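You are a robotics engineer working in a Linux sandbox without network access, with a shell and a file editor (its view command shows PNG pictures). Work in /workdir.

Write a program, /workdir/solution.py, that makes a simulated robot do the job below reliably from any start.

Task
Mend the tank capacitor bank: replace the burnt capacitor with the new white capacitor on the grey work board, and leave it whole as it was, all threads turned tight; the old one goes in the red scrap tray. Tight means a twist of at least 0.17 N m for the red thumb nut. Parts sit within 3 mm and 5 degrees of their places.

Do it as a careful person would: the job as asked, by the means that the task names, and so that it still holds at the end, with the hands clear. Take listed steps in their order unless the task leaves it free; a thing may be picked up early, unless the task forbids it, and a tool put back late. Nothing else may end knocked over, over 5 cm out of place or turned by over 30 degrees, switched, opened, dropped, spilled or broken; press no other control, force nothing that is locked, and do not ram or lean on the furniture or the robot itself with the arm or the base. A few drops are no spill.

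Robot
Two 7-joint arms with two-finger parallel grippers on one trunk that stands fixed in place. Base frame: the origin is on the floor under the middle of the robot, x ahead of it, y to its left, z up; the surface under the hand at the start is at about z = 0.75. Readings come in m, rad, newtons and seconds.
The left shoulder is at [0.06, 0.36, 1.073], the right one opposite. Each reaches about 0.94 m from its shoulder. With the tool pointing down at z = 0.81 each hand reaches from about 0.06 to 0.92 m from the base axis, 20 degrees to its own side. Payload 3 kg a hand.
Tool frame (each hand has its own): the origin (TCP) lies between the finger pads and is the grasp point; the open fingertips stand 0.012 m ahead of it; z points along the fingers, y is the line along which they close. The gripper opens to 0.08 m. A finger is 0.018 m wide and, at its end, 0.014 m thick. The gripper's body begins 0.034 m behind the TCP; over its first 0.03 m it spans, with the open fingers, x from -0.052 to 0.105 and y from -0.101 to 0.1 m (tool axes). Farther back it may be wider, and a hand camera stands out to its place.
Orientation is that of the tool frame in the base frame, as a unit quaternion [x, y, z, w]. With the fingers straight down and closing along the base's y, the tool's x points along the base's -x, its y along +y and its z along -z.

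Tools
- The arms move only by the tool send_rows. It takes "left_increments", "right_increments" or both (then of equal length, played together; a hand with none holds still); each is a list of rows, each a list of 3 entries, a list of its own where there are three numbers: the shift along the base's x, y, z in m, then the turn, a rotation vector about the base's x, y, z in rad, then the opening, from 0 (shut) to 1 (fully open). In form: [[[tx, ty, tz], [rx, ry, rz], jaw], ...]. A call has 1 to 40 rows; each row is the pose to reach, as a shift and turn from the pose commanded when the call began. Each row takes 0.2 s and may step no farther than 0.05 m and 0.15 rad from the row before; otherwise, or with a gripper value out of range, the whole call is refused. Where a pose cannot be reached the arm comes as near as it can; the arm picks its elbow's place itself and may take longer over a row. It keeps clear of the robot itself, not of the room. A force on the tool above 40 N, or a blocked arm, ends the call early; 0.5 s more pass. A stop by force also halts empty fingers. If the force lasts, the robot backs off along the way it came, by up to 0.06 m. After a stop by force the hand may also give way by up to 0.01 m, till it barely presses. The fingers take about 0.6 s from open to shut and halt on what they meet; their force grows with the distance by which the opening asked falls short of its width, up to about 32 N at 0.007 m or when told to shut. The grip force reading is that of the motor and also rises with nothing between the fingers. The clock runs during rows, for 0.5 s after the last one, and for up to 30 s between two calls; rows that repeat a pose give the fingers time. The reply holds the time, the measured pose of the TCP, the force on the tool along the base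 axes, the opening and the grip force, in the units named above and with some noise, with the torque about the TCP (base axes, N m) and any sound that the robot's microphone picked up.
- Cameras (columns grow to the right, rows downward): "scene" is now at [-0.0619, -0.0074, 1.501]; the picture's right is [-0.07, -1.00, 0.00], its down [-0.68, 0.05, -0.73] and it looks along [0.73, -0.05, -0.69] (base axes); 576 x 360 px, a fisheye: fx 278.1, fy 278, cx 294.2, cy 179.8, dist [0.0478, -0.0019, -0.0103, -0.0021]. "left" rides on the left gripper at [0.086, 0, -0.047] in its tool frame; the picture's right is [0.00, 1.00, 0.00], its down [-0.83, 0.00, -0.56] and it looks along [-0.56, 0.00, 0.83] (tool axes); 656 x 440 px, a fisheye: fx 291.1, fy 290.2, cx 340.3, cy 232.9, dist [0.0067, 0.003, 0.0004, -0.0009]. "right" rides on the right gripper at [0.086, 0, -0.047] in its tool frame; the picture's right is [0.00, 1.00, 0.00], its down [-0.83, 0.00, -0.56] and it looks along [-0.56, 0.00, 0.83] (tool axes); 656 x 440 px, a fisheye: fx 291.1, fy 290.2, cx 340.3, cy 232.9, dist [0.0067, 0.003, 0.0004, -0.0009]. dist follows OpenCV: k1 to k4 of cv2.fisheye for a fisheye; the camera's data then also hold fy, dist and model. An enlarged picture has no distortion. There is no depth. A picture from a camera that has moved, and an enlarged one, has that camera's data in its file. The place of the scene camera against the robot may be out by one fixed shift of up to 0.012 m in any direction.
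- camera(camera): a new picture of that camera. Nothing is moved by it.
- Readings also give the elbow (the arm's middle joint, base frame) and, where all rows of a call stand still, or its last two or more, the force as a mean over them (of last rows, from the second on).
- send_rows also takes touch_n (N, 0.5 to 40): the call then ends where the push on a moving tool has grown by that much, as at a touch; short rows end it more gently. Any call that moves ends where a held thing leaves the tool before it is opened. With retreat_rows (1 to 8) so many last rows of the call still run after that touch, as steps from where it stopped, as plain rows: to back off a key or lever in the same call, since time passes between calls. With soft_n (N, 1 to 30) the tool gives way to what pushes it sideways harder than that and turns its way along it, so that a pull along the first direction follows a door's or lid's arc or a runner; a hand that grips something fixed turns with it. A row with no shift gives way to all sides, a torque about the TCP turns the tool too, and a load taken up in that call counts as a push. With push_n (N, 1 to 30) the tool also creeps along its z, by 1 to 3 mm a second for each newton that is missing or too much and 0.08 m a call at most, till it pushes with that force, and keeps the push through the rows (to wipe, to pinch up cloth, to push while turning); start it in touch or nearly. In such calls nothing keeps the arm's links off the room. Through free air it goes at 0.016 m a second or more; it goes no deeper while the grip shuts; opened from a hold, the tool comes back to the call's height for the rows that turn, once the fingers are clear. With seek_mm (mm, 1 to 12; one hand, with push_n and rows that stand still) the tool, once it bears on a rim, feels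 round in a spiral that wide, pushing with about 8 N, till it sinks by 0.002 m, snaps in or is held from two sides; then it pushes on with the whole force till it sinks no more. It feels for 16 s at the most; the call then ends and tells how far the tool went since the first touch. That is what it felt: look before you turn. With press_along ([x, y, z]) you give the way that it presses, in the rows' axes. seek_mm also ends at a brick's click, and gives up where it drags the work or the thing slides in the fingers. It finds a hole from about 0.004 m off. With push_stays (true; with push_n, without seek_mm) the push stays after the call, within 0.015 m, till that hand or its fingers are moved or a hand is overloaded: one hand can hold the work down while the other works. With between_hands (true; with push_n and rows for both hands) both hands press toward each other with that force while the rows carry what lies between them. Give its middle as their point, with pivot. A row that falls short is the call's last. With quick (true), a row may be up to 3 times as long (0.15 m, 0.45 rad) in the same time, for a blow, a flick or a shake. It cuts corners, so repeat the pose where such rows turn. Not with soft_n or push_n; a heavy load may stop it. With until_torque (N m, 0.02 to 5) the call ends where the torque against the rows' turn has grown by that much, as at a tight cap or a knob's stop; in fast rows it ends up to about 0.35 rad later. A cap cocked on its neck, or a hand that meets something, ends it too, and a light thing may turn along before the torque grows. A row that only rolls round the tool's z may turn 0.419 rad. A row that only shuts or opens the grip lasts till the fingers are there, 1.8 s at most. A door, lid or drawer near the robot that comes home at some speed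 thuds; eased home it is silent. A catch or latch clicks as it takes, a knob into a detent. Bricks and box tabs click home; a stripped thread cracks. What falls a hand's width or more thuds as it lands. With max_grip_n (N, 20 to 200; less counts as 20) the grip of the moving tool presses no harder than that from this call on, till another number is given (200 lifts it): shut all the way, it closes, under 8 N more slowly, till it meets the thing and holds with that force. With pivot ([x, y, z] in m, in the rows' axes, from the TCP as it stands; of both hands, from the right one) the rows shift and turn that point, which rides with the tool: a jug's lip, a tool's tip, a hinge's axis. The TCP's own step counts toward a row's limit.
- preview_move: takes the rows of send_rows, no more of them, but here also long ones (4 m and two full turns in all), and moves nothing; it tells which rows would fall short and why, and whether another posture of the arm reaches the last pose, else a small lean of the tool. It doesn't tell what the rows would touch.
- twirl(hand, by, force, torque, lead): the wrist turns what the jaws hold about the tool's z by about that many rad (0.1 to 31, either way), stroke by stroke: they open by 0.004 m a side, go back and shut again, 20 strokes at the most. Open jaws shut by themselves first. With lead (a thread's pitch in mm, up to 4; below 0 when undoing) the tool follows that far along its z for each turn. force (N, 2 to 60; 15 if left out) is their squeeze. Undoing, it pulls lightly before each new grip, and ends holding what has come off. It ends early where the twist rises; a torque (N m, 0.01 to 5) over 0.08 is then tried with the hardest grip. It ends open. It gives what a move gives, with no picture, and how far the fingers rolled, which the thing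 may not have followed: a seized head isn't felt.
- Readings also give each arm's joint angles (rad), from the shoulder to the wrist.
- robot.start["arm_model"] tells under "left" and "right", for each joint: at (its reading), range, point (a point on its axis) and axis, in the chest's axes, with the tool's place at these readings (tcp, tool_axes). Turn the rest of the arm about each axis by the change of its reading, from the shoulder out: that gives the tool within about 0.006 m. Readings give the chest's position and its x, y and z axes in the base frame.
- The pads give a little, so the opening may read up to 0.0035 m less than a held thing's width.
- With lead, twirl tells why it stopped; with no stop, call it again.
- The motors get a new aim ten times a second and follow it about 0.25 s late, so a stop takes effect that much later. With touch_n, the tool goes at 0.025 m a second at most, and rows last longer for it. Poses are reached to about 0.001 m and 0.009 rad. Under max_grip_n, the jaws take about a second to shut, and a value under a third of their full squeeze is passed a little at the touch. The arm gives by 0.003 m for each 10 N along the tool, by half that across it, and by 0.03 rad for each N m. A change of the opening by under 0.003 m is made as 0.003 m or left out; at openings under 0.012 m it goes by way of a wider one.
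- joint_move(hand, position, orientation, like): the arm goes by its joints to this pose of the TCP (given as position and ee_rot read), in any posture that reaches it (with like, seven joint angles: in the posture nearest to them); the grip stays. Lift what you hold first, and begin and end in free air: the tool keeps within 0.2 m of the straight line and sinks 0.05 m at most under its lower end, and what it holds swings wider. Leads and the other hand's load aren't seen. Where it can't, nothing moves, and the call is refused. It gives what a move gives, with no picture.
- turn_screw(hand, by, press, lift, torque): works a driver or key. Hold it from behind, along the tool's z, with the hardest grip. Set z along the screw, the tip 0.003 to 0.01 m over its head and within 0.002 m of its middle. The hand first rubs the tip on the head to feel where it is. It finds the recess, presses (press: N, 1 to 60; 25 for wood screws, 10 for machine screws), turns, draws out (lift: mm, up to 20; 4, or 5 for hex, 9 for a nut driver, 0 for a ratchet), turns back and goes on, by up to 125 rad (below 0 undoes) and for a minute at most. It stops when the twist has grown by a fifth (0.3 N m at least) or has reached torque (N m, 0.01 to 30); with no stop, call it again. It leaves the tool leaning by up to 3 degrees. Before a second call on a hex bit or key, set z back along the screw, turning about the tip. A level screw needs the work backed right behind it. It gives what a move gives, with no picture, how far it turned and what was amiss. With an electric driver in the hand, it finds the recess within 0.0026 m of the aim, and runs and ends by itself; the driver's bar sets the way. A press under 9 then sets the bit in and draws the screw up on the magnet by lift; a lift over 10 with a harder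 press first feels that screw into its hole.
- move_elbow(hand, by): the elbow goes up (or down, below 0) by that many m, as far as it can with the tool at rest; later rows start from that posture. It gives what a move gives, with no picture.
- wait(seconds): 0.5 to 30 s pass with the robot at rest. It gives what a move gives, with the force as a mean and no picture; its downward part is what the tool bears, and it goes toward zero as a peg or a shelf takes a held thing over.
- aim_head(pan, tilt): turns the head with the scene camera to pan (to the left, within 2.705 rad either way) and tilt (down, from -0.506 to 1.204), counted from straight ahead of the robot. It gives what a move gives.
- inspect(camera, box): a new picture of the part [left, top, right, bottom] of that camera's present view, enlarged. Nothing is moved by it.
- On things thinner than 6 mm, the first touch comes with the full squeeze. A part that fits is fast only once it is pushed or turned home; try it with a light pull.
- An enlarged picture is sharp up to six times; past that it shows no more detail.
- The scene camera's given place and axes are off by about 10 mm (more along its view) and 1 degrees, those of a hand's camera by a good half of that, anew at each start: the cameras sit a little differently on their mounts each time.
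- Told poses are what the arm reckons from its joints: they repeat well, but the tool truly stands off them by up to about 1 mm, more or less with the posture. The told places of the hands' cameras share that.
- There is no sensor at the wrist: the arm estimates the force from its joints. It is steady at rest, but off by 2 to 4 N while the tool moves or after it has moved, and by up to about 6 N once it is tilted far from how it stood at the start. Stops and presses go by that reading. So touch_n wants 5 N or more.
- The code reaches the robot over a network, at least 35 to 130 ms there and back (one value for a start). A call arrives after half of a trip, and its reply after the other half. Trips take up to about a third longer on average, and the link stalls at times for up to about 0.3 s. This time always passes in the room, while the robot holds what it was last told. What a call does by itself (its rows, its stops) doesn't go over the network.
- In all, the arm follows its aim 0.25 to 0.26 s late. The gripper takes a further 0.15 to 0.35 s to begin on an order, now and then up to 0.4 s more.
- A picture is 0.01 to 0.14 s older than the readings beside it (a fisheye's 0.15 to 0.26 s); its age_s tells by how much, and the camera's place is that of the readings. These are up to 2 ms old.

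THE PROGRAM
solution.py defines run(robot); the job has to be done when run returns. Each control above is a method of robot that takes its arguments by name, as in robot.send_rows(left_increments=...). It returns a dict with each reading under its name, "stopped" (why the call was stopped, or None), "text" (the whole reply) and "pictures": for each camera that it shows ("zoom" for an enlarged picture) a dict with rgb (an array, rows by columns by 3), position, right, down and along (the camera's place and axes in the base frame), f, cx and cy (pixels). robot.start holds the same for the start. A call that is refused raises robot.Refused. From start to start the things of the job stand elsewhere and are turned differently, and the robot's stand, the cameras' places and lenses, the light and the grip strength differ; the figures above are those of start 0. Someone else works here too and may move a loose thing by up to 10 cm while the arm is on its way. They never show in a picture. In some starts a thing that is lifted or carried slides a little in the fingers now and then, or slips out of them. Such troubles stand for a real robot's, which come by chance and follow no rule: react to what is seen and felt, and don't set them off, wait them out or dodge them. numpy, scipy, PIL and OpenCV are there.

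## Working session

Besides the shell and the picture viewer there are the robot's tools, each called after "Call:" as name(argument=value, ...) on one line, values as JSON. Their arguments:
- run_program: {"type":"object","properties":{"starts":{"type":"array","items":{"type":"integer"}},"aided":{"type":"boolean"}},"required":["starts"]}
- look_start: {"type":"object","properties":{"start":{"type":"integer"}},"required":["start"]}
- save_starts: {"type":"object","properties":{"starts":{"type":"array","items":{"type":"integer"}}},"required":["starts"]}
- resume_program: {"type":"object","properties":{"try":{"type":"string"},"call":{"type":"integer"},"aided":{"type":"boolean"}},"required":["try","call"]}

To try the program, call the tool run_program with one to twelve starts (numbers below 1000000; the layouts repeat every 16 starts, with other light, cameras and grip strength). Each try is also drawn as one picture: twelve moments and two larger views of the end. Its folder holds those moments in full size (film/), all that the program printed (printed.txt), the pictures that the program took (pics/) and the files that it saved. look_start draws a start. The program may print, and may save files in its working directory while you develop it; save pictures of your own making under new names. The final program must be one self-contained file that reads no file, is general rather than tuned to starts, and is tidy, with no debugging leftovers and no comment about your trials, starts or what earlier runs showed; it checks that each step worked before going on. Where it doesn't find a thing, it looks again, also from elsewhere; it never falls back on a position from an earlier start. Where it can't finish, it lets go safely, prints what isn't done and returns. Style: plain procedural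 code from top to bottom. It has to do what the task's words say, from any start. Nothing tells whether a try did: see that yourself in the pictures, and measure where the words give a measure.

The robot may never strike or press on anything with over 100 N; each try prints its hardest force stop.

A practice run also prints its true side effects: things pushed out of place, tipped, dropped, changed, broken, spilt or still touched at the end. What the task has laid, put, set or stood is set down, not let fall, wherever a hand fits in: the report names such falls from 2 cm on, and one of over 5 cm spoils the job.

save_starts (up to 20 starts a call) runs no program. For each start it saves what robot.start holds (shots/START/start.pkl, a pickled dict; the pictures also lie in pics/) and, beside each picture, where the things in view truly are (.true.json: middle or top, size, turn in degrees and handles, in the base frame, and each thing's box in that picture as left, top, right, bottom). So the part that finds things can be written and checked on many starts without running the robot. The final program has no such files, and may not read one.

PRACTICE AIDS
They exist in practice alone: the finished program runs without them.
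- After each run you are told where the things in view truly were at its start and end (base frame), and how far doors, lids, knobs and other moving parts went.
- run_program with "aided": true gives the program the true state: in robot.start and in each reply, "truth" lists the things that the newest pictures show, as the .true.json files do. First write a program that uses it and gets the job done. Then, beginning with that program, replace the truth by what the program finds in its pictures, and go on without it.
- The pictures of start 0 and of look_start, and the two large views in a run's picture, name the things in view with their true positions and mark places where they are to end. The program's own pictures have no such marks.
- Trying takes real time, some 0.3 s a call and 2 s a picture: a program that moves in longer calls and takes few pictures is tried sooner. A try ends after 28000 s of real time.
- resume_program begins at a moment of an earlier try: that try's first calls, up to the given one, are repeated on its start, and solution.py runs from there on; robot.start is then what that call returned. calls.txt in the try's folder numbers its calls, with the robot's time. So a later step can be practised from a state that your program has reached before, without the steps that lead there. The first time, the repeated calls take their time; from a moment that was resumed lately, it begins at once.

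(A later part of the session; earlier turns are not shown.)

```bash
cd /workdir; ls; ls dev runs; cat dev/lib.py; nproc; free -g
```

```text
dev
m.png
m1.png
m2.png
pics
runs
shots
solution.py
start0
summ.py
dev:
e1.py
e2.py
e3.py
e4.py
e5.py
lg.py
lg2.py
lib.py
mock0.py
mont.py
ortho.py

runs:
002_start3
003_start3
004_start2
004_start3
005_start0
005_start1
005_start12
005_start14
005_start4
005_start5
005_start7
005_start9
006_start13
006_start2
006_start3
006_start5
006_start6
006_start7
006_start8
006_start9
007_start13
007_start2
007_start3
007_start5
007_start6
007_start7
007_start8
007_start9
import numpy as np, cv2, pickle
from scipy.spatial.transform import Rotation as Rot
from PIL import Image
S={}
def init(robot):
    S['robot']=robot; S['last']=robot.start; S['n']=0
    for h in ('left','right'):
        S[h]=dict(p=np.array(robot.start[h+'_position']),R=Rot.from_quat(robot.start[h+'_ee_rot']),jaw=1.0)
def down(yaw,tilt=0.0):
    # yaw: heading from camera to the TCP; tilt>0: fingers lean along heading
    return Rot.from_euler('z',yaw)*Rot.from_euler('y',-tilt)*Rot.from_quat([0,1,0,0])
def sync(h):
    r=S['last']; S[h]['p']=np.array(r[h+'_position']); S[h]['R']=Rot.from_quat(r[h+'_ee_rot'])
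def go(h,p,R=None,jaw=None,step=0.04,astep=0.13,hold=0,**kw):
    st=S[h]; p=np.array(p,float)
    if R is None: R=st['R']
    if jaw is None: jaw=st['jaw']
    d=p-st['p']; rv=(R*st['R'].inv()).as_rotvec()
    n=int(max(1,np.ceil(np.linalg.norm(d)/step),np.ceil(np.linalg.norm(rv)/astep)))
    if n+hold>40:
        go(h,st['p']+d/2,Rot.from_rotvec(rv/2)*st['R'],jaw,step,astep,**kw); return go(h,p,R,jaw,step,astep,hold,**kw)
    rows=[[(d*(i+1)/n).tolist(),(rv*(i+1)/n).tolist(),float(jaw)] for i in range(n)]
    rows+=[rows[-1]]*hold
    r=S['robot'].send_rows(**{h+'_increments':rows},**kw)
    S['last']=r; st['p']=p; st['R']=R; st['jaw']=jaw
    print('go',h,np.round(p,4),'->',r[h+'_position'],r[h+'_wrist_force'],r['stopped'],'t',r['t'])
    return r
def snap(cam,name,box=None):
    rb=S['robot']
    r=rb.camera(camera=cam) if box is None else rb.inspect(camera=cam,box=[int(b) for b in box])
    pic=r['pictures'][cam if box is None else 'zoom']
    pickle.dump((pic,{k:v for k,v in r.items() if k!='pictures'}),open(name+'.pkl','wb'))
    Image.fromarray(pic['rgb']).save(name+'.png')
    return pic
def project(pic,P):
    d=np.asarray(P,float)-pic['position']
    x,y,z=d@pic['right'],d@pic['down'],d@pic['along']
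    if pic.get('model')=='fisheye':
        r=np.hypot(x,y); th=np.arctan2(r,z); k=pic['dist']
        t=th*(1+k[0]*th**2+k[1]*th**4+k[2]*th**6+k[3]*th**8)/np.maximum(r,1e-9)
        return np.stack([pic['cx']+pic['f']*x*t,pic['cy']+pic['fy']*y*t],-1)
    return np.stack([pic['cx']+pic['f']*x/z,pic['cy']+pic.get('fy',pic['f'])*y/z],-1)
def zoom_at(cam,pic,P,w,name):
    u,v=project(pic,P)
    return snap(cam,name,[u-w/2,v-w/3,u+w/2,v+w/3])
C=np.array([0.7636,0.0567,0.0]); A=np.array([1,1,0])/2**.5; N=np.array([1,-1,0])/2**.5
def B(u,v,z): return C+A*u+N*v+np.array([0,0,z])
def short(r,h='left'):
    keep=[l for l in r['text'].split('\n') if not l.startswith(('right','chest','head','left_elbow'))]
    print('   '+' | '.join(keep))
def truth(r,*names):
    for t in r.get('truth',[]) if isinstance(r.get('truth'),list) else r.get('truth',{}).get('things',[]):
        if any(n in t['name'] for n in names): print('      T',t['name'],t.get('centre'),t.get('yaw'),t.get('tilt'),t.get('foot_top_z'))
def tw(**kw):
    r=S['robot'].twirl(hand='left',**kw); S['last']=r; sync('left'); print('twirl',kw); short(r); return r
def look(name,*names):
    r=S['robot'].camera(camera='left'); pic=r['pictures']['left']
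    pickle.dump((pic,{k:v for k,v in r.items() if k!='pictures'}),open(name+'.pkl','wb'))
    Image.fromarray(pic['rgb']).save(name+'.png'); truth(r,*names); return pic
def rows(h,R,**kw):
    r=S['robot'].send_rows(**{h+'_increments':R},**kw); S['last']=r; return r
def brief(r,tag=''):
    print(tag,'t',r['t'],r['left_position'],'F',r.get('left_mean force',r['left_wrist_force']),'T',r['left_wrist_torque'],'o',r['left_opening'],r['left_finger_force'],'j',r['left_joint angles'],r['stopped'],[l for l in r['text'].split('\n') if 'sound' in l or 'heard' in l])
def roll(ang,jaw,pre=None,post=None,step=0.41,**kw):
    n=int(np.ceil(abs(ang)/step)); z=[0,0,0]
    Rw=[[z,z,pre]] if pre is not None else []
    Rw+=[[z,[0,0,ang*(i+1)/n],jaw] for i in range(n)]
    if post is not None: Rw+=[[z,[0,0,ang],post]]
    r=rows('left',Rw,**kw); S['left']['R']=Rot.from_rotvec([0,0,ang])*S['left']['R']; S['left']['jaw']=Rw[-1][2]
    brief(r,'roll %.2f'%ang); return r
2
               total        used        free      shared  buff/cache   available
Mem:               3           0           3           0           0           3
Swap:              0           0           0
```

```bash
cd /workdir; cat dev/e5.py; cat dev/mock0.py; cat dev/mont.py
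```

```text
import sys, json
def bf(c):
    d=np.array(c)-C; return np.array([d@A,d@N,c[2]])
def zs(name,P,w):
    r=S['last']; p=np.array(r['left_position']); R=Rot.from_quat(r['left_ee_rot']).as_matrix()
    pic=dict(S['pic0']); pic['position']=p+R@[0.086,0,-0.047]; pic['right']=R@[0,1,0]; pic['down']=R@[-0.8269,0,-0.5624]; pic['along']=R@[-0.5624,0,0.8269]
    u,v=project(pic,P); u=np.clip(u,w/2,655-w/2); v=np.clip(v,w/2,439-w/2); b=np.array([u-w/2,v-w/2,u+w/2,v+w/2])
    try: snap('left',name,b)
    except S['robot'].Refused as e: print('refused',name,b,e)
def see(tag,*zooms):
    S['n']+=1; name='p%03d_%s'%(S['n'],tag)
    r=S['robot'].camera(camera='left'); pic=r['pictures']['left']; r['reading']={k:v for k,v in S['last'].items() if k not in ('pictures','truth','text','arm_model')}
    pickle.dump((pic,{k:v for k,v in r.items() if k!='pictures'}),open(name+'.pkl','wb'))
    S['truth']=r['truth']
    print('SEE',name,'; '.join('%s %s y%s t%s'%(t['name'].split()[0][:3]+t['name'].split()[-1][:3],np.round(bf(t['centre'])*1000,1).tolist(),t.get('yaw'),t.get('tilt')) for t in r['truth'] if 'centre' in t and t['name'].split()[-1] in ('nut','guard','sleeve','bar','capacitor','base','tray')),flush=True)
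    for i,(P,w) in enumerate(zooms): zs(name+'_z%d'%i,P,w)
def find(name,near):
    c=[np.array(t['centre']) for t in S['truth'] if t['name']==name and 'centre' in t]
    if not c: return np.array(near)
    return min(c,key=lambda p:np.linalg.norm((p-near)[:2]))
def mv(p,R=None,jaw=None,**kw):
    r=go('left',p,R,jaw,**kw)
    if r['stopped']: sync('left')
    brief(r,'   '); return r
def grip(j):
    r=rows('left',[[[0,0,0],[0,0,0],j]]); S['left']['jaw']=j; brief(r,'grip'); return r
def at(p,z): return np.array([p[0],p[1],z])
YAW=-np.pi/4
def turn_to(yaw):
    d=yaw-S['yaw']
    if abs(d)>1e-3: roll(d,S['left']['jaw'])
    S['yaw']=yaw
def tcp(): return np.array(S['last']['left_position'])
def stroke_start(P): return np.arctan2(P[1]-0.36,P[0]-0.06)-3.55
def unscrew(u,pull):
    P=B(u,0,0); y0=stroke_start(P)
    mv(at(P,0.89),jaw=0.5); see('nut_above',(at(P,0.85),110)); turn_to(y0); see('nut_above',(at(P,0.85),110))
    z=0.855; mv(at(P,z),step=0.02)
    for k in range(18):
        if k==0:
            grip(0.0)
            for i in range(4): roll(0.05,0.0,step=0.025)
            roll(5.2,0.0)
        else: roll(5.4,0.0,pre=0.0)
        z0=tcp()[2]
        if (pull and k>=5) or k>=16:
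            r=mv(at(P,z0+0.004),hold=2); see('pull',(tcp()+[0,0,-0.006],130))
            if tcp()[2]-z0>0.0025: break
        elif k>=5: see('stroke',(tcp()+[0,0,-0.006],130))
        z=min(z+0.00086,0.868); d=z-S['left']['p'][2]; Z=[0,0,0]
        Rw=[[[0,0,d],Z,0.0],[[0,0,d],Z,0.45]]+[[[0,0,d],[0,0,-5.4*(i+1)/13],0.45] for i in range(13)]
        r=rows('left',Rw); S['left']['p'][2]=z; S['left']['R']=Rot.from_rotvec([0,0,-5.4])*S['left']['R']; S['left']['jaw']=0.45; brief(r,'back %d'%k)
    S['yaw']=y0+5.4; print('STROKES',k+1)
    mv(at(P,0.89),step=0.01); turn_to(YAW); see('nut_held',(tcp()+[0,0,-0.006],130))
def put(P,z,jaw,tag,zooms=None):
    mv(at(P,S['left']['p'][2])); mv(at(P,z+0.012)); see(tag+'_prelay',(tcp()+[0,0,-0.008],150))
    mv(at(P,z-0.004),step=0.004,touch_n=6); grip(jaw); see(tag+'_laid',(tcp()+[0,0,-0.008],150)); mv(at(P,0.89)); see(tag+'_left')
def take(name,P,z,jaw,tag,up=0.89,w=150,ends=False):
    def Z(h): return [(tcp()+[0,0,-0.008],w)]+([(tcp()+A*s*0.07+[0,0,-h],150) for s in (-1,1)] if ends else [])
    mv(at(P,0.89),jaw=jaw); see(tag+'_over',(at(P,z-0.008),110)); Q=find(name,P)
    if np.linalg.norm((Q-P)[:2])>0.002: print('MOVED',name); P=Q; mv(at(P,0.89))
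    mv(at(P,z+0.03)); see(tag+'_near',(at(P,z-0.008),130))
    mv(at(P,z),step=0.015); see(tag+'_around',*Z(0.015)); grip(0.0); see(tag+'_shut',*Z(0.015))
    mv(at(P,min(up,z+0.05)),step=0.008); mv(at(P,up)); see(tag+'_held',*Z(0.015))
def fit(P,z,zabove,jaw,tag,ends=False):
    def Z(h): return [(tcp()+[0,0,-0.012],160)]+([(tcp()+A*s*0.075+[0,0,-h],150) for s in (-1,1)] if ends else [])
    mv(at(P,S['left']['p'][2])); mv(at(P,zabove),step=0.015,hold=1); see(tag+'_aim',*Z(0.02))
    r=mv(at(P,z-0.003),step=0.005,touch_n=8); see(tag+'_in',*Z(0.015)); print('FIT',tag,tcp()[2]-z)
    grip(jaw); mv(at(P,0.89)); see(tag+'_done',(at(P,z-0.01),150))
def screw(u,tq):
    P=B(u,0,0); y0=stroke_start(P)
    mv(at(P,0.89)); turn_to(y0+5.4); mv(at(P,0.875),step=0.01); see('nut_aim',(tcp()+[0,0,-0.012],160))
    mv(at(P,0.855),step=0.003,touch_n=6); see('nut_on',(tcp()+[0,0,-0.008],130)); z=tcp()[2]-0.0015
    for k in range(18):
        mv(at(P,z))
        r=roll(-5.4,0.0,pre=0.0,until_torque=tq); 
        if r['stopped']:
            sync('left'); print(r['text']); see('nut_stop',(tcp()+[0,0,-0.008],130))
            for i in range(6): roll(-0.04,0.0,step=0.02,post=0.0); see('nut_more')
            break
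        if k<3: see('nut_run',(tcp()+[0,0,-0.008],130))
        z=max(z-0.00086,0.8545)
        roll(5.4,0.45,pre=0.45)
    grip(0.5); mv(at(P,0.89)); 
    y=Rot.from_quat(S['last']['left_ee_rot']).apply([-1,0,0]); y=np.arctan2(y[1],y[0]); S['yaw']=y0-0.3+(y-y0+0.3)%(2*np.pi)
    turn_to(YAW); mv(at(P,0.89),down(YAW)); see('nut_done',(at(P,0.85),110))
def run(robot):
    init(robot); S['pic0']=robot.start['pictures']['left']; S['yaw']=YAW
    out=sys.stdout; sys.stdout=open('log.txt','w')
    x=round(robot.start['left_position'][0],4)
    pull=x not in (0.5566,0.4744); tq={0.4986:0.2,0.5699:0.4}.get(x,0.3)
    go('right',[0.42,-0.36,1.1],step=0.05)
    mv(B(-0.06,-0.03,1.0),down(YAW),step=0.05); see('over')
    cap=[np.array(t['centre']) for t in S['truth'] if t['name']=='white capacitor' and t['centre'][2]<0.79][0]; tray=find('red scrap tray',C)
    NP=[B(0.125,-0.078,0),B(0.175,-0.078,0)]; SP=[B(0.13,-0.125,0),B(0.18,-0.125,0)]; GP=B(0,-0.165,0); BP=B(0,-0.125,0)
    if x in (0.571,0.5117): BP=B(0.0,-0.078,0)
    bz=0.756 if x in (0.571,0.5117) else 0.75
    for i,u in enumerate((-0.084,0.084)):
        unscrew(u,pull); put(NP[i],0.770,0.5,'nut')
    take('yellow guard',B(0,0,0),0.855,0.9,'guard',w=220,ends=True); put(GP,0.768,0.9,'guard')
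    for i,u in enumerate((-0.084,0.084)):
        take('blue spacer sleeve',B(u,0,0),0.835,0.42,'sleeve'); put(SP[i],0.766,0.42,'sleeve')
    take('copper bus bar',B(0,0,0),0.8365,0.42,'bar',ends=True); put(BP,bz+0.0205,0.42,'bar')
    see('open',(B(0,0,0.81),260))
    burnt_and_new(cap,tray,x)
    take('copper bus bar',BP,bz+0.0205,0.42,'bar2',ends=True); fit(B(0,0,0),0.8365,0.881,0.42,'bar',ends=True)
    for i,u in enumerate((-0.084,0.084)):
        take('blue spacer sleeve',SP[i],0.766,0.42,'sleeve2'); fit(B(u,0,0),0.835,0.876,0.42,'sleeve')
    take('yellow guard',GP,0.768,0.9,'guard2',w=220,ends=True); fit(B(0,0,0),0.855,0.878,0.9,'guard',ends=True)
    for i,u in enumerate((-0.084,0.084)):
        take('red thumb nut',NP[i],0.770,0.5,'nut2'); screw(u,tq)
    mv(B(-0.06,-0.03,1.0),down(YAW)); see('end')
    sys.stdout.flush(); sys.stdout=out
def burnt_and_new(cap,tray,x):
    mv(B(-0.018,0,0.90),down(YAW-np.pi/2,-0.14))
    take('burnt capacitor',B(-0.018,0,0),0.816,0.5,'burnt',up=0.92)
    mv(at(tray,0.92),down(YAW,-0.14)); see('tray'); tray=find('red scrap tray',tray)
    put(tray,0.806,0.5,'burnt')
    mv(at(cap,0.89)); see('cap'); cap=find('white capacitor',cap)
    take('white capacitor',cap,0.802,0.55,'new',up=0.92)
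    mv(B(-0.018,0,0.92),down(YAW-np.pi/2,-0.14))
    fit(B(-0.018,0,0),0.816,0.83,0.5,'new'); mv(B(-0.018,0,0.90),down(YAW))
import pickle,json,numpy as np,os,sys,runpy
from scipy.spatial.transform import Rotation as Rot
class Robot:
    class Refused(Exception): pass
    def __init__(s,n):
        s.start=pickle.load(open(f'/workdir/shots/{n}/start.pkl','rb')); s.tr=json.load(open(f'/workdir/shots/{n}/pics/000_left.true.json'))['things']; s.start['truth']=s.tr
        s.r={k:v for k,v in s.start.items() if k!='pictures'}; s.t=0; s.n=0
    def send_rows(s,**k):
        for h in ('left','right'):
            rows=k.get(h+'_increments')
            if not rows: continue
            assert len(rows)<=40; a=np.zeros(3); b=np.zeros(3)
            for d,r,j in rows:
                assert np.linalg.norm(np.array(d)-a)<=0.05001; assert (Rot.from_rotvec(r)*Rot.from_rotvec(b).inv()).magnitude()<=0.419; a=np.array(d); b=np.array(r)
            s.r[h+'_position']=(np.array(s.r[h+'_position'])+a).tolist(); s.r[h+'_ee_rot']=(Rot.from_rotvec(b)*Rot.from_quat(s.r[h+'_ee_rot'])).as_quat().tolist(); s.t+=len(rows)*.2+.6
        s.r['t']=s.t; r=dict(s.r)
        if 'until_torque' in k: s.n+=1; r['stopped']='x' if s.n%9==0 else None
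        return r
    def camera(s,camera): return dict(pictures={camera:s.start['pictures'][camera]},truth=s.tr,text='',stopped=None)
    def inspect(s,camera,box): return dict(pictures={'zoom':s.start['pictures'][camera]},truth=s.tr,text='',stopped=None)
os.makedirs('/tmp/mock',exist_ok=True); os.chdir('/tmp/mock'); R=Robot(int(sys.argv[1])); runpy.run_path('/workdir/solution.py')['run'](R); print('ok',R.t)
import sys
from PIL import Image
out=sys.argv[1]; cols=int(sys.argv[2]); fs=sys.argv[3:]
rot=False
if fs[0]=='-r': rot=True; fs=fs[1:]
ims=[Image.open(f).convert('RGB') for f in fs]
if rot: ims=[i.rotate(180) for i in ims]
w=max(i.width for i in ims); h=max(i.height for i in ims)
W=Image.new('RGB',(w*cols,h*((len(ims)+cols-1)//cols)))
for k,i in enumerate(ims): W.paste(i,(w*(k%cols),h*(k//cols)))
if W.width>1980: W=W.resize((1980,int(W.height*1980/W.width)),Image.LANCZOS)
W.save(out)
```

```bash
cd /workdir; ls runs/007_start3 | head -700 | grep -v '_z' | tr '\n' ' '; python3 - <<'E'
import pickle
from PIL import Image
for s in (3,7,2,9):
    pic,r=pickle.load(open(f'runs/007_start{s}/p001_over.pkl','rb'))
    Image.fromarray(pic['rgb']).save(f'/tmp/o{s}.png')
E
python3 dev/mont.py m.png 2 /tmp/o3.png /tmp/o7.png /tmp/o2.png /tmp/o9.png
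```

```text
calls.txt film film.png log.txt p001_over.pkl p002_nut_above.pkl p003_nut_above.pkl p004_pull.pkl p005_pull.pkl p006_nut_held.pkl p007_nut_prelay.pkl p008_nut_laid.pkl p009_nut_left.pkl p010_nut_above.pkl p011_nut_above.pkl p012_pull.pkl p013_pull.pkl p014_nut_held.pkl p015_nut_prelay.pkl p016_nut_laid.pkl p017_nut_left.pkl p018_guard_over.pkl p019_guard_near.pkl p020_guard_around.pkl p021_guard_shut.pkl p022_guard_held.pkl p023_guard_prelay.pkl p024_guard_laid.pkl p025_guard_left.pkl p026_sleeve_over.pkl p027_sleeve_near.pkl p028_sleeve_around.pkl p029_sleeve_shut.pkl p030_sleeve_held.pkl p031_sleeve_prelay.pkl p032_sleeve_laid.pkl p033_sleeve_left.pkl p034_sleeve_over.pkl p035_sleeve_near.pkl p036_sleeve_around.pkl p037_sleeve_shut.pkl p038_sleeve_held.pkl p039_sleeve_prelay.pkl p040_sleeve_laid.pkl p041_sleeve_left.pkl p042_bar_over.pkl p043_bar_near.pkl p044_bar_around.pkl p045_bar_shut.pkl p046_bar_held.pkl p047_bar_prelay.pkl p048_bar_laid.pkl p049_bar_left.pkl p050_open.pkl p051_burnt_over.pkl p052_burnt_near.pkl p053_burnt_around.pkl p054_burnt_shut.pkl p055_burnt_held.pkl p056_tray.pkl p057_burnt_prelay.pkl p058_burnt_laid.pkl p059_burnt_left.pkl p060_cap.pkl p061_new_over.pkl p062_new_near.pkl p063_new_around.pkl p064_new_shut.pkl p065_new_held.pkl p066_new_aim.pkl p067_new_in.pkl p068_new_done.pkl p069_bar2_over.pkl p070_bar2_near.pkl p071_bar2_around.pkl p072_bar2_shut.pkl p073_bar2_held.pkl p074_bar_aim.pkl p075_bar_in.pkl p076_bar_done.pkl p077_sleeve2_over.pkl p078_sleeve2_near.pkl p079_sleeve2_around.pkl p080_sleeve2_shut.pkl p081_sleeve2_held.pkl p082_sleeve_aim.pkl p083_sleeve_in.pkl p084_sleeve_done.pkl p085_sleeve2_over.pkl p086_sleeve2_near.pkl p087_sleeve2_around.pkl p088_sleeve2_shut.pkl p089_sleeve2_held.pkl p090_sleeve_aim.pkl p091_sleeve_in.pkl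 p092_sleeve_done.pkl p093_guard2_over.pkl p094_guard2_near.pkl p095_guard2_around.pkl p096_guard2_shut.pkl p097_guard2_held.pkl p098_guard_aim.pkl p099_guard_in.pkl p100_guard_done.pkl p101_nut2_over.pkl p102_nut2_near.pkl p103_nut2_around.pkl p104_nut2_shut.pkl p105_nut2_held.pkl p106_nut_aim.pkl p107_nut_on.pkl p108_nut_stop.pkl p109_nut_more.pkl p110_nut_more.pkl p111_nut_more.pkl p112_nut_more.pkl p113_nut_more.pkl p114_nut_more.pkl p115_nut_done.pkl p116_nut2_over.pkl p117_nut2_near.pkl p118_nut2_around.pkl p119_nut2_shut.pkl p120_nut2_held.pkl p121_nut_aim.pkl p122_nut_on.pkl p123_nut_run.pkl p124_nut_stop.pkl p125_nut_more.pkl p126_nut_more.pkl p127_nut_more.pkl p128_nut_more.pkl p129_nut_more.pkl p130_nut_more.pkl p131_nut_done.pkl p132_end.pkl pics printed.txt solution.py 
```

View /workdir/m.png

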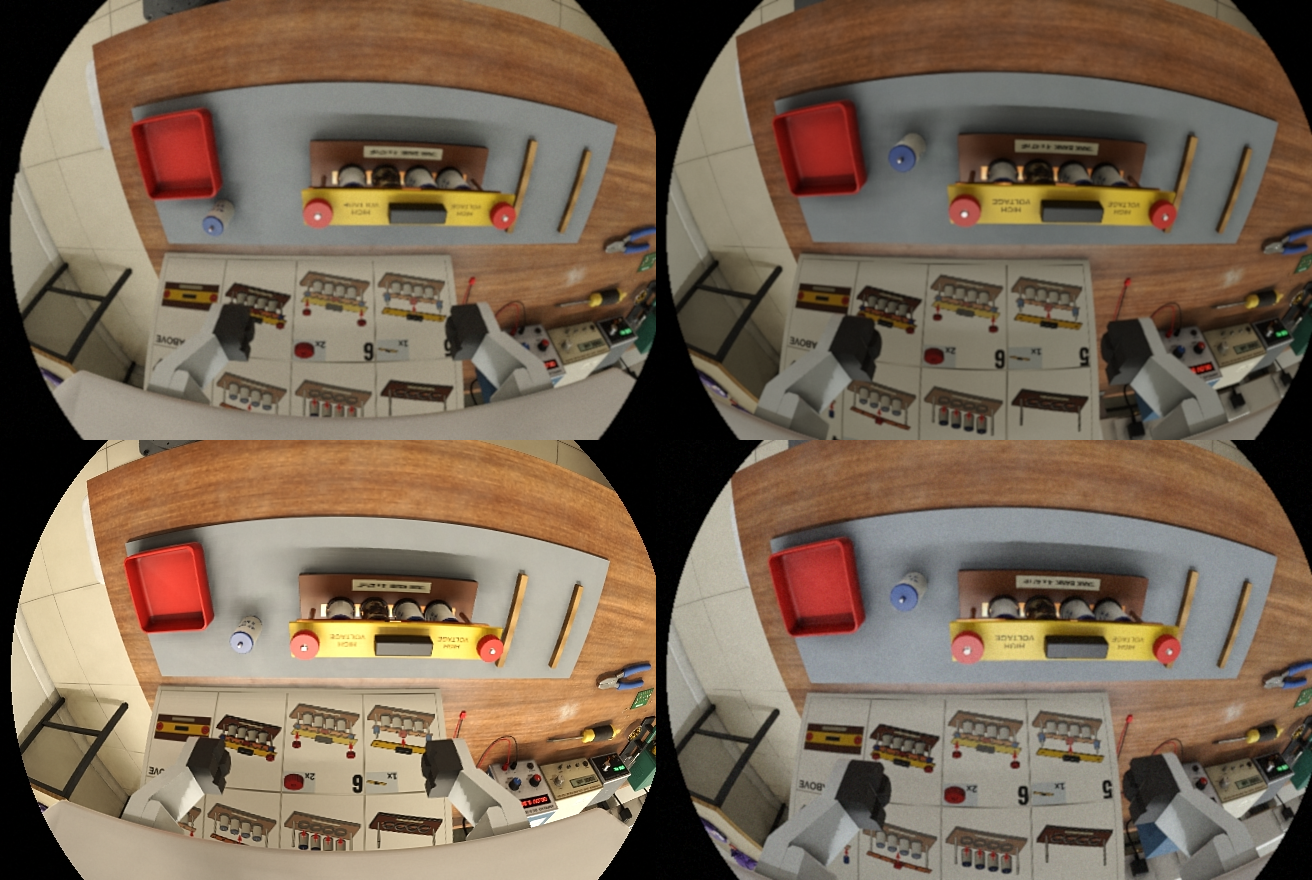

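```bash
cd /workdir; cat > dev/show.py <<'E'
import pickle,sys,glob
from PIL import Image
out=sys.argv[1]; cols=int(sys.argv[2]); ims=[]
for f in sys.argv[3:]:
    if not f.endswith('.pkl'):
        s,n=f.split(':'); z=''
        if 'z' in n: n,z=n.split('z'); z='_z'+z
        d=s if '_' in s else '007_start'+s
        g=[x for x in glob.glob(f'/workdir/runs/{d}/p{int(n):03d}_*.pkl') if (x.endswith(z+'.pkl') if z else '_z' not in x[-8:])]
        f=g[0]
    ims.append(Image.fromarray(pickle.load(open(f,'rb'))[0]['rgb']))
w=max(i.width for i in ims); h=max(i.height for i in ims)
W=Image.new('RGB',(w*cols,h*((len(ims)+cols-1)//cols)))
for k,i in enumerate(ims): W.paste(i,(w*(k%cols),h*(k//cols)))
if W.width>1980: W=W.resize((1980,int(W.height*1980/W.width)),Image.LANCZOS)
W.save(out)
E
python3 dev/show.py m.png 3 3:2 3:6 3:9 3:18 3:22 3:26 3:30 3:42 3:46 3:50 3:51 3:55
```

```text
(no output)
```

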